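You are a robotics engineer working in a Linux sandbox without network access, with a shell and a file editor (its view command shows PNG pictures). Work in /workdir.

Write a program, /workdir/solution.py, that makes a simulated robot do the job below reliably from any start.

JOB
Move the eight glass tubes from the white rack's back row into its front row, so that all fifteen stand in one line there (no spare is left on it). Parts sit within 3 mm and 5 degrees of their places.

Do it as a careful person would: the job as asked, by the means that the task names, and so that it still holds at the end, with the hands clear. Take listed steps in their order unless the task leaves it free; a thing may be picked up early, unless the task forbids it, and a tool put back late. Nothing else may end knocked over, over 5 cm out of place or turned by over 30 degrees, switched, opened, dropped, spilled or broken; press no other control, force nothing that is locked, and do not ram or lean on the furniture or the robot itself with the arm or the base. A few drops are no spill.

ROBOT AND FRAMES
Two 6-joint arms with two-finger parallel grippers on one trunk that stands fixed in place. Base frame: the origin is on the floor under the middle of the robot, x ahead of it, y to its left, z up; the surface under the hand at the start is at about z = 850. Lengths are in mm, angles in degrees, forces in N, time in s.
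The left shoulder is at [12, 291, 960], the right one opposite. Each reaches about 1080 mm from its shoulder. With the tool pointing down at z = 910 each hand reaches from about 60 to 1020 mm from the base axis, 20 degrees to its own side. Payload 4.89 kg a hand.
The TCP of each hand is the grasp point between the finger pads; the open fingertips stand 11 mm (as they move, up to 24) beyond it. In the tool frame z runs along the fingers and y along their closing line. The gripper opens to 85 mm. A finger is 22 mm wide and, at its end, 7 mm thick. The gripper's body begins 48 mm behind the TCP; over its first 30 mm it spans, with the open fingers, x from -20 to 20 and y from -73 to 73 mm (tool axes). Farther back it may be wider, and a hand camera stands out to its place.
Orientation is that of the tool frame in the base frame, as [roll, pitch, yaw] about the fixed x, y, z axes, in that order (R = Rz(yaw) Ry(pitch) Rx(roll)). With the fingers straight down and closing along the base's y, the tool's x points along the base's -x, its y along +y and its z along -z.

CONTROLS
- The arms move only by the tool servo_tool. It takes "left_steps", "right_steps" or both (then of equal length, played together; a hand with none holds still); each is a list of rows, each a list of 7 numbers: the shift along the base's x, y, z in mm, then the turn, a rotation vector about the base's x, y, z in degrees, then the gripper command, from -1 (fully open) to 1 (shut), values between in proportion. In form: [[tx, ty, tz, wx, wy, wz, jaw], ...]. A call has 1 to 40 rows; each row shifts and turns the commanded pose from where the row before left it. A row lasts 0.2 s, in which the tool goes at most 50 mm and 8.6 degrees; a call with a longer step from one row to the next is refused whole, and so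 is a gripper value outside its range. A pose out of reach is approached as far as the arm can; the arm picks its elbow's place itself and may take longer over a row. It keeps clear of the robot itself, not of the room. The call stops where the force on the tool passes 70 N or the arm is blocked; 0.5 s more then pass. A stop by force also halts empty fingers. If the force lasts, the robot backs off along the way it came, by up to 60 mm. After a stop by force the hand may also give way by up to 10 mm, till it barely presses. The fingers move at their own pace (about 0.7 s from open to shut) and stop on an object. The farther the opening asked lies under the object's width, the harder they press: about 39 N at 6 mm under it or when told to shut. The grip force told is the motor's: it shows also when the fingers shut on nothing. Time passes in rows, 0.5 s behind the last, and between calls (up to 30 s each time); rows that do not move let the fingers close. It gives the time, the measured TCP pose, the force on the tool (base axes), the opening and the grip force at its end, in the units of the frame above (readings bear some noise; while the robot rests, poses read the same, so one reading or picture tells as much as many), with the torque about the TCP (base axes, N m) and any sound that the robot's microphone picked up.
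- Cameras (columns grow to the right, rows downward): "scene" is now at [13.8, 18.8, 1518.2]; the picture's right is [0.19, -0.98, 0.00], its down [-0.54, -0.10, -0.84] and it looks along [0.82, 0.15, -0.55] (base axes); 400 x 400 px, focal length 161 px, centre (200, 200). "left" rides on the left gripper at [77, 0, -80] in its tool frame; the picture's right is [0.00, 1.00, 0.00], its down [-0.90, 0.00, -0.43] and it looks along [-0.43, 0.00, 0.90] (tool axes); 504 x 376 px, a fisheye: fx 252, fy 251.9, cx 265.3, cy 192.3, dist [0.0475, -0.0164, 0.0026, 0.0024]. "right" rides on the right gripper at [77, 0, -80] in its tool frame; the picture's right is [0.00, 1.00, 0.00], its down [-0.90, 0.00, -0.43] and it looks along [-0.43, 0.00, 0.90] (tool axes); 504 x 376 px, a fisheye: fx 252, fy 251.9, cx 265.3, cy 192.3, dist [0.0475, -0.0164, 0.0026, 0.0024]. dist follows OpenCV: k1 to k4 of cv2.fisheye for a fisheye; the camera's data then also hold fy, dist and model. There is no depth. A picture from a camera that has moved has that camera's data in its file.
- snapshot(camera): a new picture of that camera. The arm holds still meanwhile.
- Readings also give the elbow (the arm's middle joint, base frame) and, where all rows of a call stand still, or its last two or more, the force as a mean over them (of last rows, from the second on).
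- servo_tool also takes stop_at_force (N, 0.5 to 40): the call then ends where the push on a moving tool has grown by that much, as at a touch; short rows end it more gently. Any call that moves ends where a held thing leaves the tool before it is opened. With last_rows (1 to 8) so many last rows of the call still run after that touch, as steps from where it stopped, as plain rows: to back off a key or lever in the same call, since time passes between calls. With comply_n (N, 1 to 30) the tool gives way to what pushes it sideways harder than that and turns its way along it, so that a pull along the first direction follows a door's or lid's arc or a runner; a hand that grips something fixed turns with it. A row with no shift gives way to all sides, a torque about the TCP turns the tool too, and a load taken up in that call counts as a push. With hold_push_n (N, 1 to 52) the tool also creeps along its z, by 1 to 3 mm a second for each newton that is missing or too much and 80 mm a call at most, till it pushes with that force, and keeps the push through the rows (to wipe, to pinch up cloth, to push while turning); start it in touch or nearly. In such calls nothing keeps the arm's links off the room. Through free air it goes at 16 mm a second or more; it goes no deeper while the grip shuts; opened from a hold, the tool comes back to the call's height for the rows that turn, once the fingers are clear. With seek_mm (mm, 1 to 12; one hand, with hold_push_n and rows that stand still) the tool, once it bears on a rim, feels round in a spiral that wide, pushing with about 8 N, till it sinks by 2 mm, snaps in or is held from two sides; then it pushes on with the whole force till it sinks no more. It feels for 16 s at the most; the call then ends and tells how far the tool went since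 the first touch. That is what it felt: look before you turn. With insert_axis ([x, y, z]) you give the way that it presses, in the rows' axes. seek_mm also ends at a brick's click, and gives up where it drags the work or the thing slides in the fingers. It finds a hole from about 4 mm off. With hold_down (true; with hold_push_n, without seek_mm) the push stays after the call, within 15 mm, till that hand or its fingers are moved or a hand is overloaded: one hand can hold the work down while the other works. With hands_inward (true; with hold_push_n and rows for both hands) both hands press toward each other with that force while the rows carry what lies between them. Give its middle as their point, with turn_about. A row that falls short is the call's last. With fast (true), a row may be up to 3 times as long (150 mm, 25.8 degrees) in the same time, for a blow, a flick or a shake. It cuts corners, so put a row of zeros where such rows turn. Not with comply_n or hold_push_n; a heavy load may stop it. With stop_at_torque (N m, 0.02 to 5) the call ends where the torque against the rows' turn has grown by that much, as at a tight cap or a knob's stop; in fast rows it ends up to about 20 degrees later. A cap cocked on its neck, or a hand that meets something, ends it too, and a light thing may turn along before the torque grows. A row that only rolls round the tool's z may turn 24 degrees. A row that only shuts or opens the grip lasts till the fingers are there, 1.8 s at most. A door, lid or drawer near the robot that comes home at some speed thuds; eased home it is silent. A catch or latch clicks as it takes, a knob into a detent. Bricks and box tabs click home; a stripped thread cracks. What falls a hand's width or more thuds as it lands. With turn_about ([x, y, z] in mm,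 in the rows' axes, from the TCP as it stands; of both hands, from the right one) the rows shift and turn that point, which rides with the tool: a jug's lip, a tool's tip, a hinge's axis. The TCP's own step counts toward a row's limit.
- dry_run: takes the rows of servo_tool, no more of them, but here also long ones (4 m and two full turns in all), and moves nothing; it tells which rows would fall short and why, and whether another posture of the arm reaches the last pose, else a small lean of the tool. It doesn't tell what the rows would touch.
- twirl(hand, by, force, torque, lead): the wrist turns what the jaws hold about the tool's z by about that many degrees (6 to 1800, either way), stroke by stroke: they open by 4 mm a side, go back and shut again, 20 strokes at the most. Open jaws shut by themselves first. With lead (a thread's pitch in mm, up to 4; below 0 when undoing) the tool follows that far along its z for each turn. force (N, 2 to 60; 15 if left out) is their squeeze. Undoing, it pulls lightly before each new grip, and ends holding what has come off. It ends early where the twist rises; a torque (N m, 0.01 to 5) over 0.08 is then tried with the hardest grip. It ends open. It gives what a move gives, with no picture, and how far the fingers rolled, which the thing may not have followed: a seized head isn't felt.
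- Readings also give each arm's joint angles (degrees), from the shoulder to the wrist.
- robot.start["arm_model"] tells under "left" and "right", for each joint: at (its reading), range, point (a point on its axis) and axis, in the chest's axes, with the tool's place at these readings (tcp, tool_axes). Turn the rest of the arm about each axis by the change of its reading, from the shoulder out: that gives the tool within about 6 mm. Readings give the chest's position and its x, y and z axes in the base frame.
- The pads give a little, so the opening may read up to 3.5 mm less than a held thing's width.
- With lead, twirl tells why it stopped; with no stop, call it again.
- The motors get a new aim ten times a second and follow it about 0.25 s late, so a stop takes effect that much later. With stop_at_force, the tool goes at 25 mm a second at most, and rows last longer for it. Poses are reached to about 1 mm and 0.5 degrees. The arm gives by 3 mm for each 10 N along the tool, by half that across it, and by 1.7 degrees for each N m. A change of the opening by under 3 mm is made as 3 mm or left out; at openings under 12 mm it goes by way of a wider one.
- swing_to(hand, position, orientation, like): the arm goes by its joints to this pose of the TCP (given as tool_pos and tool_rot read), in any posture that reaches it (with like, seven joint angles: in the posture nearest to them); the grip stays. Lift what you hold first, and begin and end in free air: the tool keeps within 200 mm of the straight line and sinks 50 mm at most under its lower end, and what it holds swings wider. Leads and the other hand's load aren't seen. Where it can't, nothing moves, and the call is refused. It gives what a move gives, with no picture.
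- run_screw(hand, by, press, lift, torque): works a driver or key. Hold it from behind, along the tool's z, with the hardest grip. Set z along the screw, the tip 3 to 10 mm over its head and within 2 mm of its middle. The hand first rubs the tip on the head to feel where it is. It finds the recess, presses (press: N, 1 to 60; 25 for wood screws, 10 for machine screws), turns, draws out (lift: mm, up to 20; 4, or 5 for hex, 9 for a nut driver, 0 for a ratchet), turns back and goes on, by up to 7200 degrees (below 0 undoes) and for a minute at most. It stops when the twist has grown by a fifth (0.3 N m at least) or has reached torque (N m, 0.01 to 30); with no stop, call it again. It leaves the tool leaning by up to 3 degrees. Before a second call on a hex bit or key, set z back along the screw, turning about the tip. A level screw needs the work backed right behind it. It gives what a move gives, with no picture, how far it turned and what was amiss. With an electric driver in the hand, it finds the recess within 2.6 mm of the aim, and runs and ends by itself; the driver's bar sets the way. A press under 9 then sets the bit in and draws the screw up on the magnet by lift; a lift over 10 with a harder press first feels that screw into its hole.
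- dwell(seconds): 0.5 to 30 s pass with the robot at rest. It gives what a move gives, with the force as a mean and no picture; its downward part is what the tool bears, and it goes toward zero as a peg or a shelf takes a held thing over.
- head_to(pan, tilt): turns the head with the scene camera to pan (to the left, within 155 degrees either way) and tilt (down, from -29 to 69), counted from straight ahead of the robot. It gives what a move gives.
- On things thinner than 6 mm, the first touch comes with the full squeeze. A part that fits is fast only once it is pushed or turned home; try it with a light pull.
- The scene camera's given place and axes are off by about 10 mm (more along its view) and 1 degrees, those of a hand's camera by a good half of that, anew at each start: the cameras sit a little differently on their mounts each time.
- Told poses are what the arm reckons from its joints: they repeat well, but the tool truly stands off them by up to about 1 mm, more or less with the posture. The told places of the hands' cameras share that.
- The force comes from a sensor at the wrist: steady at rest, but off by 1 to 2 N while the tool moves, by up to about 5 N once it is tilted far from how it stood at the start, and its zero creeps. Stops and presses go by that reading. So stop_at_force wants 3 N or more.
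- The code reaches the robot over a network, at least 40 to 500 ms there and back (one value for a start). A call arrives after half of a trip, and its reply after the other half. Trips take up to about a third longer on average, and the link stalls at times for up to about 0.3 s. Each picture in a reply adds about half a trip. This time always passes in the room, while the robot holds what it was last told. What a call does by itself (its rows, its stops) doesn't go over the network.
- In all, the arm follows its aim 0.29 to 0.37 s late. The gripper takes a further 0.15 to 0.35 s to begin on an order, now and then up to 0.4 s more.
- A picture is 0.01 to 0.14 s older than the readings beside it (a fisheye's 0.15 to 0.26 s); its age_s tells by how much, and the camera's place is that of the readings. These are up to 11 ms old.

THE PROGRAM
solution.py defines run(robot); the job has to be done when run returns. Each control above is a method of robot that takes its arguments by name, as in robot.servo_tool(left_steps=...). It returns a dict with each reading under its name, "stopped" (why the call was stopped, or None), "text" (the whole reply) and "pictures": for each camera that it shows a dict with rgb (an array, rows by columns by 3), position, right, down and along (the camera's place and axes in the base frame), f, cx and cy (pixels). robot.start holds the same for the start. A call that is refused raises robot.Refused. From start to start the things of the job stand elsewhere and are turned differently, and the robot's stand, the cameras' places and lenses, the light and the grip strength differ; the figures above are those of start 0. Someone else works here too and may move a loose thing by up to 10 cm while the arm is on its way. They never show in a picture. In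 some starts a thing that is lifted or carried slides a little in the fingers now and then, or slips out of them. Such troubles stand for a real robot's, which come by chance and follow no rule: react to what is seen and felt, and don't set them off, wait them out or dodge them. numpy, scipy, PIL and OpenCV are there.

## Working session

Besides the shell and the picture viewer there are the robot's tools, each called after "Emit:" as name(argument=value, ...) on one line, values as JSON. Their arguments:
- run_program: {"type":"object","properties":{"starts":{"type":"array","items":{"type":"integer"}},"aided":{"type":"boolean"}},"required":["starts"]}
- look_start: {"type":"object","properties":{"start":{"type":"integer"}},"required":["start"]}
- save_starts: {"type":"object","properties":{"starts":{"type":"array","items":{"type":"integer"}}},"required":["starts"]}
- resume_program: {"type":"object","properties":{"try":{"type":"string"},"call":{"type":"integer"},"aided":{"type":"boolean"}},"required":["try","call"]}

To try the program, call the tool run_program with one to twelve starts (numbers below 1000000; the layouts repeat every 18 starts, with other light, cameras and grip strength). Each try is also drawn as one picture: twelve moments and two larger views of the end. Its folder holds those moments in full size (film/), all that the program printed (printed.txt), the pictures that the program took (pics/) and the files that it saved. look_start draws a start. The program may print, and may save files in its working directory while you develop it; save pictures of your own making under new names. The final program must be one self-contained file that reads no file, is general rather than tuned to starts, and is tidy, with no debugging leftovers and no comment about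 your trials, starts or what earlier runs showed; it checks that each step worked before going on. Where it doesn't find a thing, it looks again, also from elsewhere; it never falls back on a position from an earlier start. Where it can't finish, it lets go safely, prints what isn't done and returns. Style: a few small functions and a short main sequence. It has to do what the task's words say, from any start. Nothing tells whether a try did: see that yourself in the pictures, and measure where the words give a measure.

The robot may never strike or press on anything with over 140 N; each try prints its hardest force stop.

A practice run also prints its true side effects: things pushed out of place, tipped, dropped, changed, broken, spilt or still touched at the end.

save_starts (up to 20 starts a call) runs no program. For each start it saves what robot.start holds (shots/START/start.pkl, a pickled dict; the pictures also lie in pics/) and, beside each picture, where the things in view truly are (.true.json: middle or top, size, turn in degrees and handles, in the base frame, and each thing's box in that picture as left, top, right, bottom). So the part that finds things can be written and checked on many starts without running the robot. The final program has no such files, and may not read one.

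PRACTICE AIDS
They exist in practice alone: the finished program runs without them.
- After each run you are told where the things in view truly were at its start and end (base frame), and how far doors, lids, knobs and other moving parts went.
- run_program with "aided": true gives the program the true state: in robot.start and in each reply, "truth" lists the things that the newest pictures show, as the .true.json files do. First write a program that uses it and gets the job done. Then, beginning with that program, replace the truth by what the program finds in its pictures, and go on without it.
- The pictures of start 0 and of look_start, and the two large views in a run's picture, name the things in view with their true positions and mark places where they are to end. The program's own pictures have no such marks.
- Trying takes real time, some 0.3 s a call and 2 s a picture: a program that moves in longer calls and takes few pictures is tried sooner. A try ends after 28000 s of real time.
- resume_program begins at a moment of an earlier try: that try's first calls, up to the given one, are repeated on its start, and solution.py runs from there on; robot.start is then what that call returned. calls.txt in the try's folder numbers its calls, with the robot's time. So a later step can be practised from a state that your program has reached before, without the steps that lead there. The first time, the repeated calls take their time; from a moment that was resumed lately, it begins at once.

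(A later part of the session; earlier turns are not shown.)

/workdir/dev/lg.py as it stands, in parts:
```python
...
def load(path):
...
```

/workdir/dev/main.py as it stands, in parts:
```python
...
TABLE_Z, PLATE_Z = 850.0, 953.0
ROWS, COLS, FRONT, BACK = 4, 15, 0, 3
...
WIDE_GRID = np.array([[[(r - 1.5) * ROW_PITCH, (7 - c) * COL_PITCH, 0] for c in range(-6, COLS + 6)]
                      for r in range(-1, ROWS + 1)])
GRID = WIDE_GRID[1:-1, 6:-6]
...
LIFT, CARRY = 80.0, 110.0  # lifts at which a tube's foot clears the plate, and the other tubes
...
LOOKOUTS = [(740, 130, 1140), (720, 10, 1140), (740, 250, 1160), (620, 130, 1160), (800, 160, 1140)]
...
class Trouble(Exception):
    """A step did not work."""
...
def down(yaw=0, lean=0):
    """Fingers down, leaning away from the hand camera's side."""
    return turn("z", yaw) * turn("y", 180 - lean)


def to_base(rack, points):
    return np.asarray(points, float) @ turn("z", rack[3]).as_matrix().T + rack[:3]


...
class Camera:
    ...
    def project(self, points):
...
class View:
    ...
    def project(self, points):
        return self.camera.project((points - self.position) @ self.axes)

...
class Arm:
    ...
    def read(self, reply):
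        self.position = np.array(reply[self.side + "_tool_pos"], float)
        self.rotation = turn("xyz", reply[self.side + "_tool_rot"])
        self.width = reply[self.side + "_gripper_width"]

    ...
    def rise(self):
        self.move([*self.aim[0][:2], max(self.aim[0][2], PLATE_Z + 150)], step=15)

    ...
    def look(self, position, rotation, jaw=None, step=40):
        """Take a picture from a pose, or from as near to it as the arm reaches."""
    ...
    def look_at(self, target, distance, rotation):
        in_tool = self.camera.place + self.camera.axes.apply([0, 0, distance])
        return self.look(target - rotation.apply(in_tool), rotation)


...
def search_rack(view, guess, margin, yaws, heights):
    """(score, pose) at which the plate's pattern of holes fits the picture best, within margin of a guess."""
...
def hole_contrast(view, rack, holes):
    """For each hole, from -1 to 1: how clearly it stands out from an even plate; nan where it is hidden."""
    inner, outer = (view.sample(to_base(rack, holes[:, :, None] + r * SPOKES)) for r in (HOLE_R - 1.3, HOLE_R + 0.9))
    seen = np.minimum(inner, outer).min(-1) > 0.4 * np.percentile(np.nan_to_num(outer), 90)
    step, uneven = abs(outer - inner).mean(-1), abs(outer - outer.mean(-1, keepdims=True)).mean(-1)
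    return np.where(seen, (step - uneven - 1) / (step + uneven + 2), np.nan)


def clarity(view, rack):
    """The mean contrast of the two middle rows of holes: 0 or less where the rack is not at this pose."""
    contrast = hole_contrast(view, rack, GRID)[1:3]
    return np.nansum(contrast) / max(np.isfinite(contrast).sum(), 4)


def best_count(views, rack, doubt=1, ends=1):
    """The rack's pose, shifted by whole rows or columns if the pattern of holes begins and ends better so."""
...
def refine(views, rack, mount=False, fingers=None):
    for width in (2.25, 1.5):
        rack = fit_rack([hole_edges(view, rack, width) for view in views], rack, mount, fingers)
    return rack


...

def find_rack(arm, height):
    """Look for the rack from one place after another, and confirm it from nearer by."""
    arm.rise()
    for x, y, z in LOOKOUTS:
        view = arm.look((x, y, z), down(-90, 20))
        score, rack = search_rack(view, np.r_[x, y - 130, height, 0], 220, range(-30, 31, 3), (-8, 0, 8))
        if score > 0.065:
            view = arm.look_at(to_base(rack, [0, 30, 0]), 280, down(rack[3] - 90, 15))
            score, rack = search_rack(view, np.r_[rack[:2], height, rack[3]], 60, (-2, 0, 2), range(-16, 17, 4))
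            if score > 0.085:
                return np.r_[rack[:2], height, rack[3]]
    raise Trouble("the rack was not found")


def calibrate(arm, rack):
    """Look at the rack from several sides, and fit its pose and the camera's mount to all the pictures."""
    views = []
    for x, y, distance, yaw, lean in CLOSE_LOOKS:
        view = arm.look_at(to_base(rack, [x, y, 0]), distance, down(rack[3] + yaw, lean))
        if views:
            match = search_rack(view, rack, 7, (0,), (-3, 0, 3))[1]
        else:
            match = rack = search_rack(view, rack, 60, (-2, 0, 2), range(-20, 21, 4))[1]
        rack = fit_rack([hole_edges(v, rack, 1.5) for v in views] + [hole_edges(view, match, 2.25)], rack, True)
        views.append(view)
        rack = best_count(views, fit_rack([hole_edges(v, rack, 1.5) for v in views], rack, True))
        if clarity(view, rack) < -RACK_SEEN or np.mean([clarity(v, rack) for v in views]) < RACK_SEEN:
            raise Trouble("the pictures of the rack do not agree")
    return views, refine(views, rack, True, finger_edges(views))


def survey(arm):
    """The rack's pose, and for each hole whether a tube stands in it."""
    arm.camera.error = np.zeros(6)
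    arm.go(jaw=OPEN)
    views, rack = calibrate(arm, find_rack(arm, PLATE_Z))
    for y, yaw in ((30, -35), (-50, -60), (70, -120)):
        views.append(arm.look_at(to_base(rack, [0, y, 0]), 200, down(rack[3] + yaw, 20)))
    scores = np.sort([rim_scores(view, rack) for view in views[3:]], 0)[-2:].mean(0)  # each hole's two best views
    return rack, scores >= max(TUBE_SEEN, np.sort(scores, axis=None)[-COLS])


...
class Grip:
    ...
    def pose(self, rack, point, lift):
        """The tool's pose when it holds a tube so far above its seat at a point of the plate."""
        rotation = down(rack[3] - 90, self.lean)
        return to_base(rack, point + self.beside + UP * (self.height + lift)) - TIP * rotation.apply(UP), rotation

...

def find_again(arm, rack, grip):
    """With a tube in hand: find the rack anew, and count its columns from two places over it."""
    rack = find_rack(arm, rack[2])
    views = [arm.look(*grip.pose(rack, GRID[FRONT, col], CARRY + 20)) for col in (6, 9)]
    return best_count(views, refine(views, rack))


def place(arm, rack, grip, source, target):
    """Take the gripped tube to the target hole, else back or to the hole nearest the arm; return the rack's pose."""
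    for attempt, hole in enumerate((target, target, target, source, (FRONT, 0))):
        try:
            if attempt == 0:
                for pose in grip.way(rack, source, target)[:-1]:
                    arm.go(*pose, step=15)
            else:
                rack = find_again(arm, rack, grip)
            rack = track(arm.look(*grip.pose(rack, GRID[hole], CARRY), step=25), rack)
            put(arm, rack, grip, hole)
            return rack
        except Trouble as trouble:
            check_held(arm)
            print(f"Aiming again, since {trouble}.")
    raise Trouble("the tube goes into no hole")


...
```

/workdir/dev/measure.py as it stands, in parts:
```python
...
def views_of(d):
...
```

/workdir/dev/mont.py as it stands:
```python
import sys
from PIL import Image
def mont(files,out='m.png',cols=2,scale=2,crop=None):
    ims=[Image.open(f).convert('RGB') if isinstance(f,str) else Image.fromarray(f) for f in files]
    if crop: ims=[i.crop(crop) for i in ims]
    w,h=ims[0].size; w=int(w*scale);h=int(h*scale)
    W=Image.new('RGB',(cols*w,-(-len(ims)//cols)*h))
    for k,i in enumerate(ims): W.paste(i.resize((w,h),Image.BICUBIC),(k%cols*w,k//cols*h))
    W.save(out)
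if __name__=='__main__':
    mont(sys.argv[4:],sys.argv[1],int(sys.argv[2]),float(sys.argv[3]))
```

```bash
cd /workdir && cat dev/lg.py; echo ----; cat dev/t29.py; echo ----; cat dev/t30.py; echo; grep -n "snapshot" runs/030_start201/calls.txt | sed -n 12,40p | cut -c1-100; ls runs/030_start201/pics | head -70 | tr '\n' ' '
```

```text
import sys,pickle,importlib.util; sys.path.insert(0,'dev')
import numpy as np
np.set_printoptions(precision=2,suppress=True,linewidth=220)
from mont import mont
import main as S
from main import *
def load(path):
    log=pickle.load(open(path+'/log.pkl','rb')); cams={}; out=[]
    for e in log:
        if e['kind']=='snapshot':
            side=e['args']['camera']; st=e['reply']['state']; pic=e['reply']['pictures'][side]
            if side=='scene': continue
            p,R=np.array(st[side+'_tool_pos'],float),turn('xyz',st[side+'_tool_rot'])
            cams.setdefault(side,Camera(pic,p,R))
            v=View(cams[side],cv2.GaussianBlur(pic['rgb'].astype(np.float32).mean(2),(0,0),0.6),p,R); v.rgb=pic['rgb']; v.n=e['n']; v.side=side; v.truth=e['reply'].get('truth'); v.state=st
            out.append(v)
    notes=[e for e in log if e['kind']=='note']
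    return out,notes,cams,log
----
import pickle,numpy as np
np.set_printoptions(precision=2,suppress=True,linewidth=220)
D={**pickle.load(open('dev/cache/rim1.pkl','rb')),**pickle.load(open('dev/cache/rim2.pkl','rb'))}
top=lambda s,k:np.sort(s,0)[-k:].mean(0)
for lo in (0,3):
  for name,f in dict(max=lambda s:top(s,1),top2=lambda s:top(s,2),top3=lambda s:top(s,3),mean=lambda s:s.mean(0)).items():
    r=np.array([(f(s[lo:])[t].min(),f(s[lo:])[~t].max()) for s,t in D.values()])
    print(lo,name,'tubes low',np.sort(r[:,0])[:4],'empty high',np.sort(r[:,1])[::-1][:4],'gap',np.sort(r[:,0]-r[:,1])[:4])
for k in ('021_start9015 s','021_start7210 s','020_start5420 e'):
    s,t=D[k]; print(k); print(s[:,0]); print('max empty per view',np.array([x[~t].max() for x in s]), np.unravel_index(np.where(t,-1,s).argmax(),s.shape))
----
import pickle,glob,itertools,numpy as np
np.set_printoptions(precision=2,suppress=True,linewidth=220)
D={f[9:-9]:pickle.load(open(f,'rb')) for f in sorted(glob.glob('runs/028_*/surv.pkl'))}
t=np.zeros((4,15),bool); t[0,8:]=1; t[3,:8]=1
for k,d in D.items(): print(k,'clar',np.array(d['c'][:6]),'ok',sum(d['ok']),'col14',d['s'][3:,0,14],'empty',np.array([s[~t].max() for s in d['s'][3:]]))
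print('z',np.min([d['z'] for d in D.values()],0))
res=[]
for n in (1,2,3):
  for extra in itertools.combinations(range(6,13),n):
    for k in (1,2,3):
        r=np.array([[(s:=np.sort(d['s'][[3,4,5,*extra]],0)[-k:].mean(0))[t].min(),s[~t].max()] for d in D.values()])
        res.append((round(r[:,0].min()-r[:,1].max(),2),extra,k,round(r[:,0].min(),2),round(r[:,1].max(),2),round((r[:,0]-r[:,1]).min(),2)))
for n in (1,2,3):
    for r in sorted([r for r in res if len(r[1])==n],reverse=True)[:4]: print(*r)
print([r for r in res if r[1]==(9,10,11)])

33:33 50.4 s snapshot
40:40 61.4 s snapshot
43:43 64.5 s snapshot
45:45 69.1 s snapshot
47:47 71.5 s snapshot
49:49 73.2 s snapshot
51:51 75.0 s snapshot
57:57 87.5 s snapshot
59:59 89.7 s snapshot
65:65 97.2 s snapshot
67:67 102.4 s snapshot
69:69 104.5 s snapshot
71:71 106.8 s snapshot
73:73 109.2 s snapshot
75:75 111.6 s snapshot
79:79 120.6 s snapshot
81:81 122.7 s snapshot
85:85 130.5 s snapshot
87:87 132.6 s snapshot
89:89 135.5 s snapshot
91:91 138.1 s snapshot
98:98 149.7 s snapshot
101:101 152.8 s snapshot
103:103 157.9 s snapshot
105:105 160.3 s snapshot
107:107 162.0 s snapshot
109:109 163.8 s snapshot
115:115 176.7 s snapshot
117:117 178.5 s snapshot
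000_left.json 000_left.png 000_right.json 000_right.png 000_scene.json 000_scene.png 008_left.json 008_left.png 011_left.json 011_left.png 013_left.json 013_left.png 015_left.json 015_left.png 018_left.json 018_left.png 020_left.json 020_left.png 026_left.json 026_left.png 028_left.json 028_left.png 033_left.json 033_left.png 036_left.json 036_left.png 038_left.json 038_left.png 041_left.json 041_left.png 050_left.json 050_left.png 053_left.json 053_left.png 056_left.json 056_left.png 058_left.json 058_left.png 060_left.json 060_left.png 063_left.json 063_left.png 070_left.json 070_left.png 073_left.json 073_left.png 080_left.json 080_left.png 083_left.json 083_left.png 085_left.json 085_left.png 087_left.json 087_left.png 090_left.json 090_left.png 092_left.json 092_left.png 097_left.json 097_left.png 100_left.json 100_left.png 105_left.json 105_left.png 107_left.json 107_left.png 109_left.json 109_left.png 112_left.json 112_left.png 
```

```bash
cd /workdir && cat dev/mont.py; cat > dev/t31.py <<'E'
import sys; sys.path.insert(0,'dev')
from lg import *
V,N,C,L=load('runs/030_start201')
sv=[n for n in N if n['tag']=='survey']; rack=sv[1]['rack']; C['left'].error=sv[1]['error']
ims=[]
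for v in V:
    if v.n in (101,103,105,107,109):
        im=cv2.resize(v.rgb,None,fx=1.5,fy=1.5,interpolation=cv2.INTER_CUBIC)
        c=hole_contrast(v,rack,WIDE_GRID); print(v.n); print(np.array2string(c,precision=1,nanstr='  . ',max_line_width=250,floatmode='fixed'))
        for (i,j),p in np.ndenumerate(c):
            q=v.project(to_base(rack,WIDE_GRID[i,j]))*1.5
            if np.isfinite(p): cv2.circle(im,(int(q[0]),int(q[1])),2,(0,255,0) if p>0 else (255,0,0),-1)
        ims.append(im)
ims.append(ims[0]*0)
cv2.imwrite('dev/v31.png',np.vstack([np.hstack(ims[:2]),np.hstack(ims[2:4])])[...,::-1])
E
python3 dev/t31.py
```

```text
import sys
from PIL import Image
def mont(files,out='m.png',cols=2,scale=2,crop=None):
    ims=[Image.open(f).convert('RGB') if isinstance(f,str) else Image.fromarray(f) for f in files]
    if crop: ims=[i.crop(crop) for i in ims]
    w,h=ims[0].size; w=int(w*scale);h=int(h*scale)
    W=Image.new('RGB',(cols*w,-(-len(ims)//cols)*h))
    for k,i in enumerate(ims): W.paste(i.resize((w,h),Image.BICUBIC),(k%cols*w,k//cols*h))
    W.save(out)
if __name__=='__main__':
    mont(sys.argv[4:],sys.argv[1],int(sys.argv[2]),float(sys.argv[3]))
101Traceback (most recent call last):
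  File "/workdir/dev/t31.py", line 9, in <module>
    c=hole_contrast(v,rack,WIDE_GRID); print(v.n); print(np.array2string(c,precision=1,nanstr='  . ',max_line_width=250,floatmode='fixed'))
                                                         ~~~~~~~~~~~~~~~^^^^^^^^^^^^^^^^^^^^^^^^^^^^^^^^^^^^^^^^^^^^^^^^^^^^^^^^^^^^^^^^^^
TypeError: array2string() got an unexpected keyword argument 'nanstr'
```

View /workdir/dev/v31.png

```text
The path /workdir/dev/v31.png does not exist. Please provide a valid path.
```

```bash
cd /workdir && sed -i "s/print(np.array2string(c,.*$/print('\\\\n'.join(' '.join('  .' if np.isnan(x) else '%3d'%(x*10) for x in r) for r in c))/" dev/t31.py && python3 dev/t31.py
```

```text
101
 -4  -4  -4  -4  -3  -3  -4  -4  -4  -4  -3  -3  -4  -2  -3  -3   .   .  -2  -3  -3  -3  -3  -3  -4  -4  -4
 -1  -4  -5  -2   0  -6   1   1   2   2   3   1   0   2   0  -1  -2  -1  -1  -1  -1  -4  -2   .   .   .   .
 -3  -3  -3  -5  -2  -4   2   1   0   2   3   1   0   0   0   0  -1   0  -1  -2   0   .   .   .   .   .   .
 -4  -4  -5  -5  -2  -4   3   1   0   1   2   0   0   0   0   0   0   0  -1  -3   .   .   .   .   .   .   .
 -3  -3  -5   0  -2  -5   1   0   0  -1   0   0  -2  -1  -1  -3  -5  -5  -5  -5  -6  -4   0  -3  -4  -3  -3
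 -4  -3  -4  -4  -4  -5  -4  -4  -4  -3  -4  -3  -2  -4  -4   .   .   .  -3  -3   .   .   .   .   .   .   .
103
 -3  -5  -4  -4  -4  -5  -4  -3  -4  -4  -5  -4  -4  -4  -2   .   .   .   .   .   .   .   .   .   .   .   .
 -3  -4  -3  -2  -1  -5   2   0   1   3   1   0   0   1   1  -1   .   .   .   .   .   .   .   .   .   .   .
 -3  -4  -4  -5  -2  -5   2   0   0   0   0   0   0   0   .   .   .   .   .   .   .   .   .   .   .   .   .
 -3  -4  -5  -5  -2  -5   3   1   0   0  -1   0   0   0  -2  -1   0   0  -1  -2  -1  -3  -3  -2  -5  -3  -3
 -1  -1  -6  -4  -1  -6   1   1   0   0   0   0   0   0  -4   .   .   .   .   .   .   .   .   .   .   .   .
 -2  -3  -5  -5  -3  -4  -5  -3  -4  -3  -6  -5  -5  -2  -3   .   .   .   .   .   .   .   .   .   .   .   .
105
  .   .   .  -4  -4  -4  -4  -3  -4  -5  -5  -4  -4  -4  -4  -4  -2  -4   .   .   .   .   .   .   .   .   .
  .   .   .  -2  -4  -3   3   4   2   0   3   1   1   0  -2   0   0  -1  -4  -5  -4  -3  -2  -3  -3  -3  -3
  .   .   .  -2  -3   0   2   2   1   1   2   3   3   3   1   2   2   0  -3   .   .   .   .   .   .   .   .
  .   .   .  -3  -4   0   3   2   3   4   5   4   4   4   3   3   4   2   1   0   .   .   .   .   .   .   .
  .   .   .  -2  -3  -4   1   0   0  -1  -1   0   0   0   1   1   2   2   1   0   0  -2   .   .   .   .   .
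  .   .   .  -2  -4  -2  -3  -3  -2  -1  -2  -2  -3  -4  -4  -5  -4  -3   .   .  -2  -3  -3  -4  -3  -2   .
107
  .   .   .   .   .   .  -5  -5  -3  -4  -5  -4  -3  -4  -4  -3  -3  -3  -4   .   .  -4   .   .   .   .   .
  .   .   .   .   .   .  -1  -1   2   3   2   0   0   3   0   0  -1   0   1   1  -1  -4  -4  -3  -3  -3  -3
  .   .   .   .   .   .  -1   0   1   1   1   0   1   2   2   3   1   0   0  -2  -4  -3   .   .   .   .   .
  .   .   .   .   .   .   0   0   0   4   3   2   4   5   3   3   3   2   2   0   0  -1  -6   .   .   .   .
  .   .   .   .   .   .   0   0   0   0   0  -1  -2  -1  -2  -1   0   0   1   0   0  -1  -7  -4   .   .   .
  .   .   .   .   .  -2  -3  -2  -2  -3  -3  -2  -2  -2  -3  -3  -4  -2  -3   .   .  -2  -3  -3  -4  -3  -4
109
  .   .   .  -4  -5  -4  -3  -3  -3  -4  -5  -4  -4  -3  -3  -4  -3  -4   .   .   .   .   .   .   .   .   .
  .   .   .  -2  -4  -5   4   3   1   2   4   1   0   1  -1   0   0   0   .   .   .   .   .   .   .   .   .
  .   .   .  -2  -3   0   3   3   1   2   3   4   4   3   2   1  -2  -3   .   .   .   .   .   .   .   .  -4
  .   .   .  -4  -4   0   2   3   4   5   6   3   4   4   4   4   3   2  -2   .   .   .   .   .   .   .   .
  .   .   .  -3  -5  -3   0  -1   0  -1  -1  -1  -1  -1   1   1   2   2   0   0   .   .   .   .   .   .   .
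  .   .   .  -2  -4  -3  -2  -2  -3  -3  -2   0  -3  -4  -3  -1  -1  -2   .   .  -3  -3  -3  -4  -2   .   .
```

View /workdir/dev/v31.png

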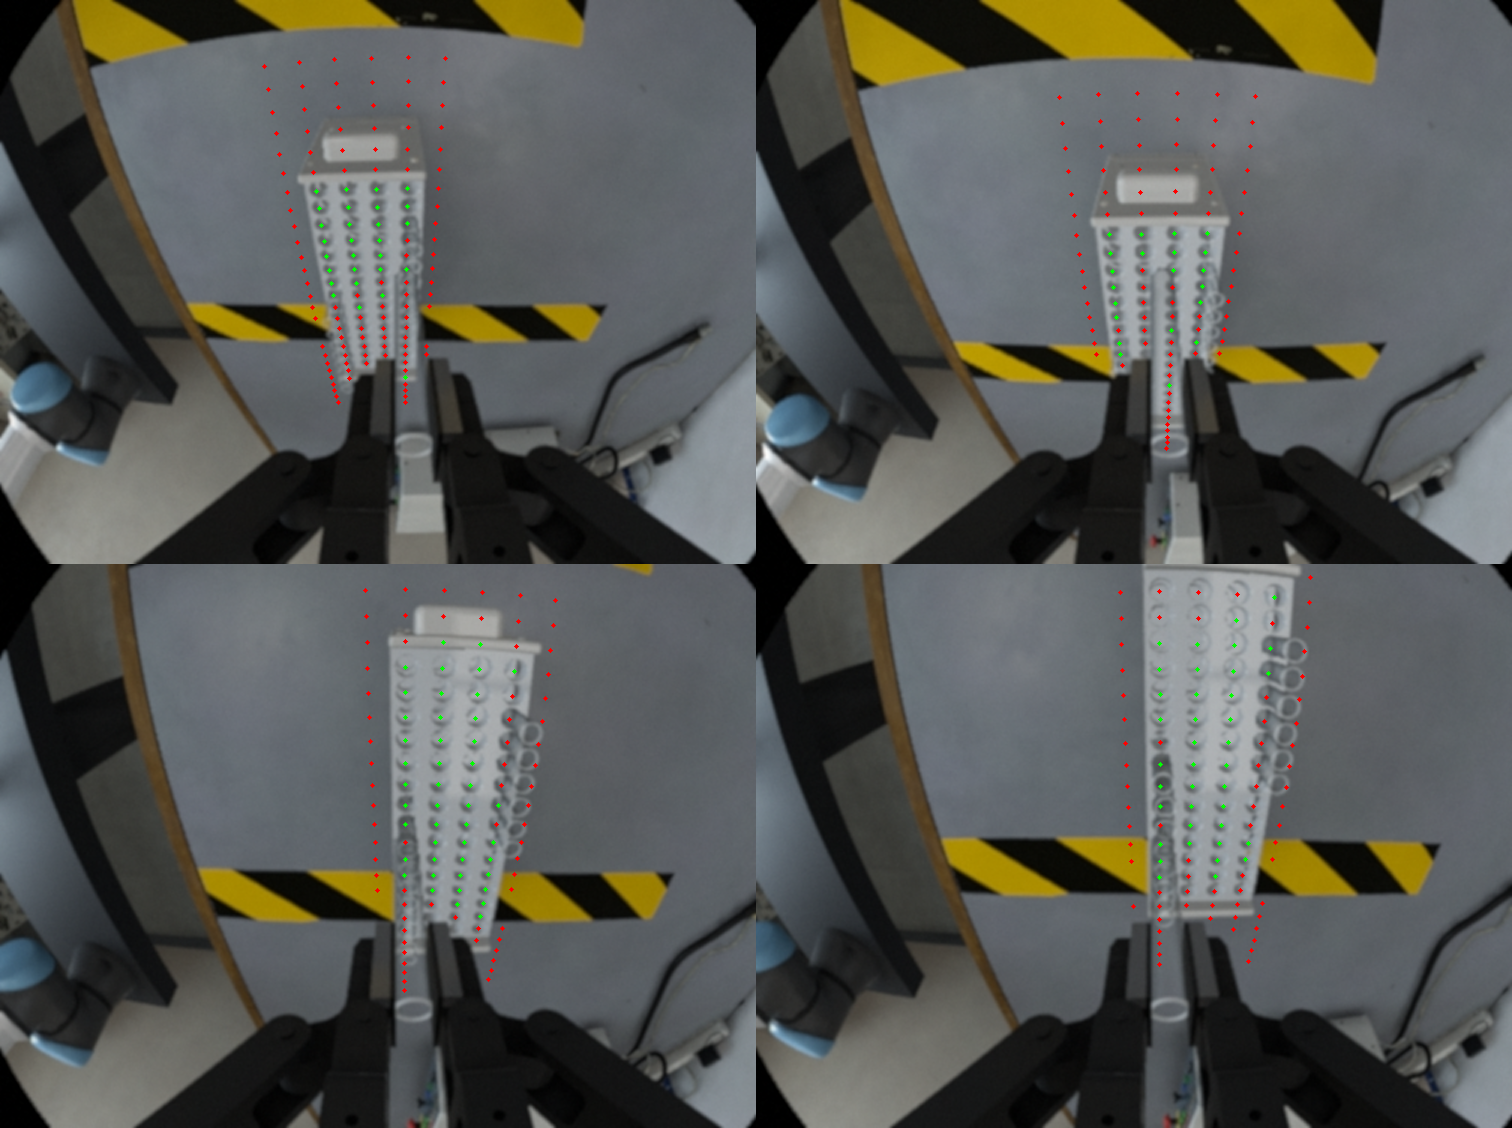

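```bash
cd /workdir && ls -d runs/*/log.pkl | cut -d/ -f2 | cut -c1-3 | sort | uniq -c; grep -l "inject" runs/*/printed.txt; cat > dev/t32.py <<'E'
import sys,glob; sys.path.insert(0,'dev')
from lg import *
def margins(views,rack,ends=1):
    contrast=np.array([hole_contrast(v,rack,WIDE_GRID) for v in views])
    def fit(shift):
        strip=contrast[:,1+shift[0]:,5+shift[1]:][:,:ROWS,:COLS+2]
        steps=strip[...,[1,-2]]-strip[...,[0,-1]]
        return np.nansum(strip[...,1:-1])+ends*np.nansum(steps)
    f={(r,c):fit((r,c)) for r in(-1,0,1) for c in range(-5,6)}
    t=f.pop((0,0)); return t-max(f.values())
for d in sys.argv[1:]:
    V,N,C,L=load(d); V=[v for v in V if v.side=='left']
    for k,n in enumerate(N):
        if n['tag']=='survey': rack=n['rack']; C['left'].error=n['error']
        if n['tag']=='search_rack' and n['margin']==220:
            i=max(i for i,v in enumerate(V) if v.n<=n['n0'])
            vs=V[i:i+4]
            if not 9<vs[0].state['left_gripper_width']<14 or len(vs)<4: continue
            r=refine(vs[2:],rack)
            m=[margins([v],r) for v in vs]
            print(d[5:],n['n0'],np.array(m),'near %.1f'%margins(vs[2:],r),'three %.1f'%margins(vs[1:],r),'all %.1f'%margins(vs,r))
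E
python3 dev/t32.py $(grep -l "inject" runs/*/printed.txt | xargs -n1 dirname | grep -E "017|030") 2>&1 | tail -60
```

```text
      1 003
      1 004
      8 005
      6 006
      4 007
      6 008
      8 009
     12 010
      8 011
      6 012
      3 013
     12 014
      3 015
      3 016
      3 017
      4 019
      3 030
runs/013_start109/printed.txt
runs/013_start110/printed.txt
runs/013_start117/printed.txt
runs/015_start117/printed.txt
runs/015_start200/printed.txt
runs/015_start201/printed.txt
runs/016_start200/printed.txt
runs/016_start201/printed.txt
runs/016_start38/printed.txt
runs/017_start200/printed.txt
runs/017_start201/printed.txt
runs/017_start38/printed.txt
runs/030_start200/printed.txt
runs/030_start201/printed.txt
runs/030_start38/printed.txt
017_start200 39 [-0.3   4.63  6.78  4.12] near 10.9 three 17.5 all 17.2
017_start200 95 [0.02 4.89 7.48 2.29] near 9.8 three 14.7 all 14.7
017_start200 123 [0.64 5.08 6.04 3.52] near 9.6 three 16.2 all 16.8
017_start200 149 [-0.65  4.99  6.57  3.  ] near 9.6 three 15.9 all 15.3
017_start200 225 [0.52 5.25 5.97 2.23] near 8.8 three 15.0 all 15.5
017_start200 263 [-0.4   5.4   1.96  2.96] near 5.8 three 11.3 all 10.9
017_start200 289 [-0.66  5.39  5.6   2.52] near 9.3 three 14.7 all 15.3
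017_start200 319 [-0.12  5.23  3.01  3.  ] near 7.1 three 12.3 all 12.8
017_start201 41 [ 5.49  6.41 -0.04  0.74] near 0.7 three 8.1 all 15.6
017_start201 97 [5.69 6.65 1.26 1.68] near 3.6 three 11.6 all 17.9
017_start201 123 [ 5.48  6.4  -0.25  0.07] near 0.9 three 8.7 all 15.6
017_start201 151 [5.27 6.46 1.81 0.97] near 3.5 three 11.4 all 16.9
017_start201 225 [4.74 6.79 1.66 1.36] near 3.3 three 11.2 all 16.5
017_start201 251 [5.75 6.7  1.43 1.74] near 3.6 three 11.4 all 17.9
017_start201 307 [5.15 6.37 2.04 1.66] near 4.5 three 12.3 all 18.8
017_start201 333 [5.1  5.95 0.78 1.37] near 3.4 three 10.8 all 15.9
017_start38 39 [1.93 5.19 7.63 2.38] near 10.0 three 16.7 all 18.6
017_start38 93 [2.52 5.26 7.04 2.88] near 9.9 three 17.0 all 19.5
017_start38 119 [2.47 5.41 6.82 2.83] near 9.7 three 16.5 all 19.0
017_start38 145 [2.12 3.95 6.3  2.53] near 8.8 three 14.5 all 16.6
017_start38 219 [2.65 5.33 7.55 3.16] near 10.7 three 17.6 all 20.8
017_start38 245 [1.98 4.55 6.01 1.1 ] near 7.1 three 12.6 all 15.8
017_start38 271 [1.67 4.31 3.45 0.15] near 3.6 three 8.8 all 11.4
017_start38 301 [2.71 4.48 3.34 3.3 ] near 6.8 three 11.3 all 14.8
030_start200 43 [0.56 6.53 6.85 5.66] near 12.6 three 20.3 all 20.9
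030_start200 101 [0.05 6.68 6.49 3.21] near 9.7 three 17.4 all 17.4
030_start200 127 [-0.49  5.56  7.45  4.01] near 11.5 three 17.6 all 17.2
030_start200 153 [-0.14  6.64  7.48  2.28] near 9.8 three 17.7 all 17.5
030_start200 233 [0.39 5.81 8.35 3.11] near 11.5 three 18.4 all 18.7
030_start200 259 [0.45 5.82 6.26 2.82] near 9.9 three 16.0 all 17.6
030_start200 329 [0.02 5.21 6.81 2.88] near 9.7 three 15.6 all 15.9
030_start200 355 [0.4  5.01 4.21 2.99] near 8.0 three 13.3 all 14.2
030_start201 43 [ 5.42  6.24 -0.44  1.14] near 1.2 three 8.3 all 15.9
030_start201 101 [ 4.64  4.74 -0.48 -0.2 ] near 0.1 three 6.8 all 13.3
030_start201 162 [ 4.41  6.81 -0.79  0.85] near 0.1 three 7.9 all 14.8
030_start201 225 [4.32 6.45 0.79 0.64] near 1.6 three 9.8 all 16.6
030_start201 299 [5.56 6.02 1.57 0.95] near 3.5 three 10.9 all 16.5
030_start201 329 [5.11 5.1  0.28 0.13] near 0.5 three 6.8 all 13.6
030_start201 390 [5.8  6.57 1.56 1.15] near 2.9 three 10.7 all 17.5
030_start201 416 [ 5.74  4.65 -0.25 -0.04] near 0.3 three 7.3 all 13.9
030_start201 477 [5.79 6.34 1.46 1.72] near 4.1 three 12.0 all 17.9
030_start38 43 [1.9  6.8  1.92 1.56] near 4.7 three 11.9 all 13.8
030_start38 101 [2.02 4.94 6.35 2.85] near 9.2 three 14.9 all 17.9
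030_start38 127 [1.58 5.47 6.17 1.97] near 8.1 three 15.4 all 17.0
030_start38 153 [2.19 5.17 7.92 0.85] near 9.0 three 14.8 all 18.3
030_start38 227 [1.94 4.55 7.57 1.04] near 8.7 three 14.2 all 17.6
030_start38 259 [-3.13  2.96 -4.87 -2.44] near -6.6 three 1.4 all 7.7
030_start38 317 [2.3  7.24 2.58 3.29] near 6.4 three 14.1 all 16.4
030_start38 343 [2.07 5.16 3.11 2.8 ] near 6.2 three 11.8 all 14.6
```

```bash
cd /workdir && cp dev/main.py dev/main_v4.py && python3 - <<'E'
s=open('dev/main.py').read()
old=s[s.index('def find_rack(arm, height):'):s.index('def calibrate(')]
new='''def find_rack(arm, height):
    """Look for the rack from one place after another and confirm it from nearer by; return both views and its pose."""
    arm.rise()
    for x, y, z in LOOKOUTS:
        far = arm.look((x, y, z), down(-90, 20))
        score, rack = search_rack(far, np.r_[x, y - 130, height, 0], 220, range(-30, 31, 3), (-8, 0, 8))
        if score > 0.065:
            near = arm.look_at(to_base(rack, [0, 30, 0]), 280, down(rack[3] - 90, 15))
            score, rack = search_rack(near, np.r_[rack[:2], height, rack[3]], 60, (-2, 0, 2), range(-16, 17, 4))
            if score > 0.085:
                return [far, near], np.r_[rack[:2], height, rack[3]]
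    raise Trouble("the rack was not found")


'''
s=s.replace(old,new)
s=s.replace("calibrate(arm, find_rack(arm, PLATE_Z))","calibrate(arm, find_rack(arm, PLATE_Z)[1])")
old=s[s.index('def find_again('):s.index('def place(')]
new='''def find_again(arm, rack, grip):
    """With a tube in hand: find the rack anew, fit its pose from close by and count its columns in all the views."""
    overviews, rack = find_rack(arm, rack[2])
    views = [arm.look(*grip.pose(rack, GRID[FRONT, col], CARRY + 20)) for col in (6, 9)]
    return best_count(overviews + views, refine(views, rack))


'''
s=s.replace(old,new)
open('dev/main.py','w').write(s)
E
diff dev/main_v4.py dev/main.py; awk 'length>120' dev/main.py
cat > dev/t33.py <<'E'
import sys,glob,json; sys.path.insert(0,'dev')
d=sys.argv[1]; sys.argv=sys.argv[:1]
from measure import *
np.set_printoptions(precision=2,suppress=True)
V=views_of(d); p0=V[0].position
idx=[i for i,v in enumerate(V) if np.linalg.norm(v.position-p0)<5]; print(idx,len(V))
r=fit(V[:8]); F=sorted(glob.glob(d+'/pics/*_left.png'))[1:]
for i in range(11,idx[1]):
    r2=refine([V[i]],r); print(F[i][-12:],(r2-r),'clarity %.2f'%clarity(V[i],r2),best_count([V[i]],r2,3,0)-r2); r=r2
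E
python3 dev/t33.py runs/029_start20090
```

```text
297c297
<     """Look for the rack from one place after another, and confirm it from nearer by."""
---
>     """Look for the rack from one place after another and confirm it from nearer by; return both views and its pose."""
300,301c300,301
<         view = arm.look((x, y, z), down(-90, 20))
<         score, rack = search_rack(view, np.r_[x, y - 130, height, 0], 220, range(-30, 31, 3), (-8, 0, 8))
---
>         far = arm.look((x, y, z), down(-90, 20))
>         score, rack = search_rack(far, np.r_[x, y - 130, height, 0], 220, range(-30, 31, 3), (-8, 0, 8))
303,304c303,304
<             view = arm.look_at(to_base(rack, [0, 30, 0]), 280, down(rack[3] - 90, 15))
<             score, rack = search_rack(view, np.r_[rack[:2], height, rack[3]], 60, (-2, 0, 2), range(-16, 17, 4))
---
>             near = arm.look_at(to_base(rack, [0, 30, 0]), 280, down(rack[3] - 90, 15))
>             score, rack = search_rack(near, np.r_[rack[:2], height, rack[3]], 60, (-2, 0, 2), range(-16, 17, 4))
306c306
<                 return np.r_[rack[:2], height, rack[3]]
---
>                 return [far, near], np.r_[rack[:2], height, rack[3]]
331c331
<     views, rack = calibrate(arm, find_rack(arm, PLATE_Z))
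---
>     views, rack = calibrate(arm, find_rack(arm, PLATE_Z)[1])
396,397c396,397
<     """With a tube in hand: find the rack anew, and count its columns from two places over it."""
<     rack = find_rack(arm, rack[2])
---
>     """With a tube in hand: find the rack anew, fit its pose from close by and count its columns in all the views."""
>     overviews, rack = find_rack(arm, rack[2])
399c399
<     return best_count(views, refine(views, rack))
---
>     return best_count(overviews + views, refine(views, rack))
[0, 35] 46
041_left.png [0.19 0.4  0.   0.08] clarity 0.32 [0. 0. 0. 0.]
050_left.png [ 0.23 -0.17  0.   -0.  ] clarity 0.46 [0. 0. 0. 0.]
057_left.png [-0.33 -0.01  0.   -0.1 ] clarity 0.62 [0. 0. 0. 0.]
060_left.png [-0.19 -0.16  0.    0.06] clarity 0.41 [0. 0. 0. 0.]
069_left.png [ 0.46  0.01  0.   -0.  ] clarity 0.47 [0. 0. 0. 0.]
081_left.png [-0.52  0.34  0.    0.03] clarity 0.62 [0. 0. 0. 0.]
084_left.png [-0.28 -0.44  0.    0.06] clarity 0.45 [0. 0. 0. 0.]
092_left.png [0.36 0.2  0.   0.05] clarity 0.43 [0. 0. 0. 0.]
100_left.png [-0.15  0.08  0.   -0.1 ] clarity 0.59 [0. 0. 0. 0.]
102_left.png [ 0.67  0.82  0.   -0.03] clarity 0.45 [0. 0. 0. 0.]
111_left.png [-0.58 -0.32  0.    0.16] clarity 0.41 [0. 0. 0. 0.]
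121_left.png [-0.22  0.01  0.    0.13] clarity 0.54 [0. 0. 0. 0.]
123_left.png [-0.28 -0.32  0.   -0.01] clarity 0.55 [0. 0. 0. 0.]
131_left.png [ 0.28 -0.06  0.    0.07] clarity 0.34 [0. 0. 0. 0.]
138_left.png [-0.08  0.69  0.   -0.06] clarity 0.47 [0. 0. 0. 0.]
140_left.png [-0.05 -0.25  0.   -0.03] clarity 0.52 [0. 0. 0. 0.]
148_left.png [ 0.21 -0.26  0.    0.09] clarity 0.30 [0. 0. 0. 0.]
155_left.png [-0.03  0.39  0.    0.01] clarity 0.35 [0. 0. 0. 0.]
157_left.png [-0.33 -0.6   0.   -0.12] clarity 0.54 [0. 0. 0. 0.]
165_left.png [0.43 0.25 0.   0.14] clarity 0.24 [0. 0. 0. 0.]
172_left.png [-0.4   0.24  0.   -0.03] clarity 0.25 [0. 0. 0. 0.]
174_left.png [ 0.34 -0.15  0.   -0.14] clarity 0.55 [0. 0. 0. 0.]
182_left.png [ 0.31 -0.27  0.    0.16] clarity 0.19 [0. 0. 0. 0.]
189_left.png [-0.45  0.19  0.    0.03] clarity 0.03 [0. 0. 0. 0.]
```

```bash
cd /workdir && cat > dev/t34.py <<'E'
import sys,glob,json; sys.path.insert(0,'dev')
ds=sys.argv[1:]; sys.argv=sys.argv[:1]
from measure import *
for d in ds:
    V=views_of(d); p0=V[0].position
    idx=[i for i,v in enumerate(V) if np.linalg.norm(v.position-p0)<5]
    r=fit(V[:8]); c=[]
    for i in range(11,idx[1]):
        r=refine([V[i]],r); c.append(clarity(V[i],r))
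    c=np.array(c+[np.nan]*(24-len(c)))[:24].reshape(8,3).T
    print(d[-10:],' | '.join(' '.join('%2.0f'%(100*x) for x in row) for row in c),flush=True)
E
ls -d runs/029_* | timeout 550 xargs -n3 -P3 python3 dev/t34.py; cat dev/main.py dev/debug.py dev/inject.py > solution.py
```

```text
start20018 39 44 49 51 55 56 60 59 | 48 46 45 42 39 33 29 22 | 65 64 65 55 50 45 28 14
start20043 39 43 61 57 68 69 70 70 | 21 25 28 28 32 30 30 25 | 69 70 70 68 57 54 48 34
start20082 55 61 63 73 72 75 72 75 | 52 54 56 59 58 61 58 56 | 76 76 73 74 71 66 61 54
start20033 35 50 55 58 63 66 66 71 | 36 38 41 44 47 41 41 40 | 73 70 65 65 59 52 50 37
start20050 42 45 54 60 62 66 69 72 | 37 40 44 45 44 45 43 44 | 72 68 66 61 58 53 51 36
start20086 46 53 60 68 72 73 74 73 | 33 38 43 44 45 43 43 43 | 74 73 72 74 68 58 58 48
start20037 54 60 67 75 76 76 75 75 | 42 44 48 50 50 50 53 47 | 76 75 76 77 72 67 64 49
start20072 38 45 62 59 62 56 58 57 | 43 40 39 37 32 29 26 16 | 62 60 63 60 61 43 29 10
start20090 32 41 45 45 55 52 54 55 | 46 47 43 41 34 30 24 19 | 62 62 59 54 47 35 25  3
start20094 30 38 51 55 59 64 67 71 | 27 31 34 36 40 37 36 33 | 69 66 63 62 56 50 39 24
start20113 47 53 58 64 67 65 73 73 | 37 41 43 46 42 42 38 29 | 67 65 69 68 59 53 47 34
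_start9015 37 41 51 51 54 63 62 59 | 27 28 33 32 28 28 23 19 | 58 58 59 62 52 47 30 26
```

Emit:
run_program(starts=[201,9015,20090], aided=true)

```text
start 201: the program ran to its end; ended at 574 s after 380 calls; force stops 0; side effects: none; picture: runs/031_start201/film.png
truly, at the start (base frame, mm): glass test tube middle [747.0, 106.0, 937.0], turned -90.0 degrees; glass test tube middle [747.0, 91.0, 937.0], turned -90.0 degrees; glass test tube middle [747.0, 76.0, 937.0], turned -90.0 degrees; glass test tube middle [747.0, 61.0, 937.0], turned -90.0 degrees; glass test tube middle [747.0, 46.0, 937.0], turned -90.0 degrees; glass test tube middle [747.0, 30.0, 937.0], turned -90.0 degrees; glass test tube middle [682.0, -15.0, 937.0], turned -90.0 degrees; glass test tube middle [682.0, -31.0, 937.0], turned -90.0 degrees; glass test tube middle [682.0, -46.0, 937.0], turned -90.0 degrees; glass test tube middle [682.0, -61.0, 937.0], turned -90.0 degrees; glass test tube middle [682.0, -76.0, 937.0], turned -90.0 degrees; glass test tube middle [682.0, -92.0, 937.0], turned -90.0 degrees; glass test tube middle [682.0, -106.0, 937.0], turned -90.0 degrees; glass test tube middle [783.0, 528.0, 905.0], turned -92.0 degrees; glass test tube middle [781.0, 476.0, 905.0], turned -92.0 degrees; white test tube rack middle [714.0, 9.0, 908.0], turned -90.0 degrees
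truly, at the end (base frame, mm): glass test tube middle [681.0, 1.0, 937.0], turned -90.0 degrees; glass test tube middle [682.0, 16.0, 937.0], turned -90.0 degrees; glass test tube middle [682.0, 31.0, 937.0], turned -90.0 degrees; glass test tube middle [680.0, 47.0, 937.0], turned -89.0 degrees; glass test tube middle [682.0, 62.0, 937.0], turned -89.0 degrees; glass test tube middle [681.0, 77.0, 937.0], turned -87.0 degrees; glass test tube middle [681.0, 92.0, 937.0], turned -89.0 degrees; glass test tube middle [681.0, 107.0, 937.0], turned -90.0 degrees; glass test tube middle [682.0, -14.0, 937.0], turned -90.0 degrees; glass test tube middle [682.0, -29.0, 937.0], turned -90.0 degrees; glass test tube middle [682.0, -45.0, 937.0], turned -90.0 degrees; glass test tube middle [682.0, -60.0, 937.0], turned -90.0 degrees; glass test tube middle [682.0, -75.0, 937.0], turned -90.0 degrees; glass test tube middle [682.0, -90.0, 937.0], turned -90.0 degrees; glass test tube middle [682.0, -105.0, 937.0], turned -90.0 degrees; glass test tube middle [783.0, 528.0, 905.0], turned -92.0 degrees
Aiming again, since the rack is not where it was.
inject aim (-30, 22, 0, 4) found off by [-0.19  0.18  0.   -0.03]
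inject pick (40, 50, 0, 0)
Looking again, since the rack is not where it was.
Aiming again, since the rack is not where it was.
inject aim (-8, 7, 0, 0) found off by [-0.09 -0.28  0.    0.05]
inject slide
Aiming again, since the rack is not where it was.
inject aim (-21.66, 0, 0, 0) found off by [ 0.12 -0.04  0.    0.08]
Aiming again, since the rack is not where it was.
inject aim (-60, 70, 0, 15) found off by [-0.11  0.36  0.    0.21]
inject miss
Aiming again, since the tube does not go in.
Aiming again, since the rack is not where it was.
inject aim (3, -4, 0, 0) found off by [-0.06  0.54  0.    0.13]
inject pick (4, 3, 0, 2)
Looking again, since the rack is not where it was.
Aiming again, since the rack is not where it was.
inject aim (-5, -50, 0, -10) found off by [-0.1  0.2  0.   0.1]
Aiming again, since the rack is not where it was.
inject aim (-30, 0, 0, 0) found off by [-0.09 -0.04  0.    0.06]
Done: all fifteen tubes stand in the front row.
pushes [1, 1, 1, 1, 25, 1, 1, 1] leans [10, 10, 10, 10, 10, 10, 10, 10] troubles 10

start 9015: the program ran to its end; ended at 534 s after 364 calls; force stops 0; side effects: none; picture: runs/031_start9015/film.png
truly, at the start (base frame, mm): glass test tube middle [847.0, 57.0, 937.0], turned -90.0 degrees; glass test tube middle [847.0, 41.0, 937.0], turned -90.0 degrees; glass test tube middle [847.0, 26.0, 937.0], turned -90.0 degrees; glass test tube middle [847.0, 11.0, 937.0], turned -90.0 degrees; glass test tube middle [847.0, -4.0, 937.0], turned -90.0 degrees; glass test tube middle [847.0, -20.0, 937.0], turned -90.0 degrees; glass test tube middle [782.0, -80.0, 937.0], turned -90.0 degrees; glass test tube middle [782.0, -95.0, 937.0], turned -90.0 degrees; glass test tube middle [782.0,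 -111.0, 937.0], turned -90.0 degrees; glass test tube middle [782.0, -126.0, 937.0], turned -90.0 degrees; glass test tube middle [782.0, -141.0, 937.0], turned -90.0 degrees; glass test tube middle [783.0, -156.0, 937.0], turned -90.0 degrees; glass test tube middle [802.0, 460.0, 905.0], turned -94.0 degrees; glass test tube middle [798.0, 408.0, 905.0], turned -94.0 degrees; blank tube middle [769.0, 359.0, 905.0], turned -94.0 degrees; tube stopper middle [775.0, 437.0, 957.0], turned -94.0 degrees
truly, at the end (base frame, mm): glass test tube middle [782.0, -49.0, 937.0], turned -90.0 degrees; glass test tube middle [780.0, -34.0, 937.0], turned -90.0 degrees; glass test tube middle [781.0, -20.0, 937.0], turned -89.0 degrees; glass test tube middle [782.0, -4.0, 937.0], turned -90.0 degrees; glass test tube middle [780.0, 11.0, 937.0], turned -90.0 degrees; glass test tube middle [781.0, 27.0, 937.0], turned -89.0 degrees; glass test tube middle [780.0, 42.0, 937.0], turned -90.0 degrees; glass test tube middle [781.0, 57.0, 937.0], turned -89.0 degrees; glass test tube middle [782.0, -64.0, 937.0], turned -90.0 degrees; glass test tube middle [782.0, -80.0, 937.0], turned -90.0 degrees; glass test tube middle [782.0, -95.0, 937.0], turned -90.0 degrees; glass test tube middle [782.0, -110.0, 937.0], turned -90.0 degrees; glass test tube middle [782.0, -125.0, 937.0], turned -90.0 degrees; glass test tube middle [782.0, -140.0, 937.0], turned -90.0 degrees; glass test tube middle [782.0, -156.0, 937.0], turned -90.0 degrees; glass test tube middle [802.0, 460.0, 905.0], turned -94.0 degrees
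Aiming again, since the rack is not where it was.
inject aim (-30, 22, 0, 4) found off by [ 0.33 -0.64  0.    0.14]
inject pick (40, 50, 0, 0)
Looking again, since the rack is not where it was.
REACH 61
REACH 63
Aiming again, since the rack is not where it was.
inject aim (-8, 7, 0, 0) found off by [ 0.35 -0.12  0.    0.11]
inject slide
Aiming again, since the rack is not where it was.
inject aim (-21.66, 0, 0, 0) found off by [ 0.46 -0.26  0.    0.11]
Aiming again, since the rack is not where it was.
inject aim (-60, 70, 0, 15) found off by [ 0.37 -0.51  0.    0.12]
inject miss
Aiming again, since the tube does not go in.
Aiming again, since the rack is not where it was.
inject aim (3, -4, 0, 0) found off by [0.4  0.17 0.   0.15]
inject pick (4, 3, 0, 2)
Aiming again, since the rack is not where it was.
inject aim (-5, -50, 0, -10) found off by [-0.71 -0.02  0.   -0.45]
Aiming again, since the rack is not where it was.
inject aim (-30, 0, 0, 0) found off by [-0.16  0.07  0.    0.07]
Done: all fifteen tubes stand in the front row.
pushes [1, 1, 1, 1, 29, 4, 2, 1] leans [15, 15, 20, 20, 25, 25, 30, 30] troubles 9

start 20090: the program ran to its end; ended at 577 s after 386 calls; force stops 0; side effects: none; picture: runs/031_start20090/film.png
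truly, at the start (base frame, mm): glass test tube middle [847.0, 6.0, 937.0], turned -90.0 degrees; glass test tube middle [847.0, -9.0, 937.0], turned -90.0 degrees; glass test tube middle [847.0, -39.0, 937.0], turned -90.0 degrees; glass test tube middle [847.0, -54.0, 937.0], turned -90.0 degrees; glass test tube middle [847.0, -70.0, 937.0], turned -90.0 degrees; glass test tube middle [847.0, -85.0, 937.0], turned -90.0 degrees; glass test tube middle [847.0, -100.0, 937.0], turned -90.0 degrees; glass test tube middle [782.0, -115.0, 937.0], turned -90.0 degrees; glass test tube middle [782.0, -131.0, 937.0], turned -90.0 degrees; glass test tube middle [782.0, -146.0, 937.0], turned -90.0 degrees; glass test tube middle [782.0, -161.0, 937.0], turned -90.0 degrees; glass test tube middle [782.0, -176.0, 937.0], turned -90.0 degrees; glass test tube middle [782.0, -192.0, 937.0], turned -90.0 degrees; glass test tube middle [782.0, -206.0, 937.0], turned -90.0 degrees; glass test tube middle [823.0, 415.0, 905.0], turned -64.0 degrees; glass test tube middle [846.0, 368.0, 905.0], turned -64.0 degrees
truly, at the end (base frame, mm): glass test tube middle [782.0, -99.0, 937.0], turned -90.0 degrees; glass test tube middle [781.0, -84.0, 937.0], turned -90.0 degrees; glass test tube middle [781.0, -69.0, 937.0], turned -90.0 degrees; glass test tube middle [781.0, -54.0, 937.0], turned -89.0 degrees; glass test tube middle [782.0, -39.0, 937.0], turned -89.0 degrees; glass test tube middle [781.0, -23.0, 937.0], turned -89.0 degrees; glass test tube middle [781.0, -8.0, 937.0], turned -90.0 degrees; glass test tube middle [781.0, 8.0, 937.0], turned -90.0 degrees; glass test tube middle [782.0, -114.0, 937.0], turned -90.0 degrees; glass test tube middle [782.0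, -129.0, 937.0], turned -90.0 degrees; glass test tube middle [782.0, -144.0, 937.0], turned -90.0 degrees; glass test tube middle [782.0, -160.0, 937.0], turned -90.0 degrees; glass test tube middle [782.0, -175.0, 937.0], turned -90.0 degrees; glass test tube middle [782.0, -191.0, 937.0], turned -90.0 degrees; glass test tube middle [782.0, -206.0, 937.0], turned -90.0 degrees; glass test tube middle [823.0, 415.0, 905.0], turned -64.0 degrees
Aiming again, since the rack is not where it was.
inject aim (-30, 22, 0, 4) found off by [-0.17 -0.08  0.   -0.11]
inject pick (40, 50, 0, 0)
Looking again, since the rack is not where it was.
REACH 61
REACH 63
Aiming again, since the rack is not where it was.
inject aim (-8, 7, 0, 0) found off by [0.29 0.53 0.   0.05]
inject slide
Aiming again, since the rack is not where it was.
inject aim (-21.66, 0, 0, 0) found off by [-0.11  0.22  0.    0.04]
Aiming again, since the rack is not where it was.
inject aim (-60, 70, 0, 15) found off by [0.59 0.23 0.   0.15]
inject miss
Aiming again, since the tube does not go in.
Aiming again, since the rack is not where it was.
inject aim (3, -4, 0, 0) found off by [0.31 0.06 0.   0.09]
inject pick (4, 3, 0, 2)
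Looking again, since the rack is not where it was.
Aiming again, since the rack is not where it was.
inject aim (-5, -50, 0, -10) found off by [0.58 0.71 0.   0.1 ]
Aiming again, since the rack is not where it was.
inject aim (-30, 0, 0, 0) found off by [0.51 0.62 0.   0.11]
Done: all fifteen tubes stand in the front row.
pushes [1, 1, 1, 1, 28, 1, 1, 1] leans [25, 25, 25, 30, 30, 35, 35, 40] troubles 10
```

```bash
cd /workdir && cp dev/main.py solution.py && md5sum solution.py && python3 -m pyflakes solution.py 2>&1 | head; python3 -c "import ast;ast.parse(open('solution.py').read())"; ls runs shots 2>/dev/null | grep -cE "310[0-9][0-9]"
```

```text
0c359ecd7d45ab89305fb8fb81f6b5e8  solution.py
python3.13: No module named pyflakes
0
```

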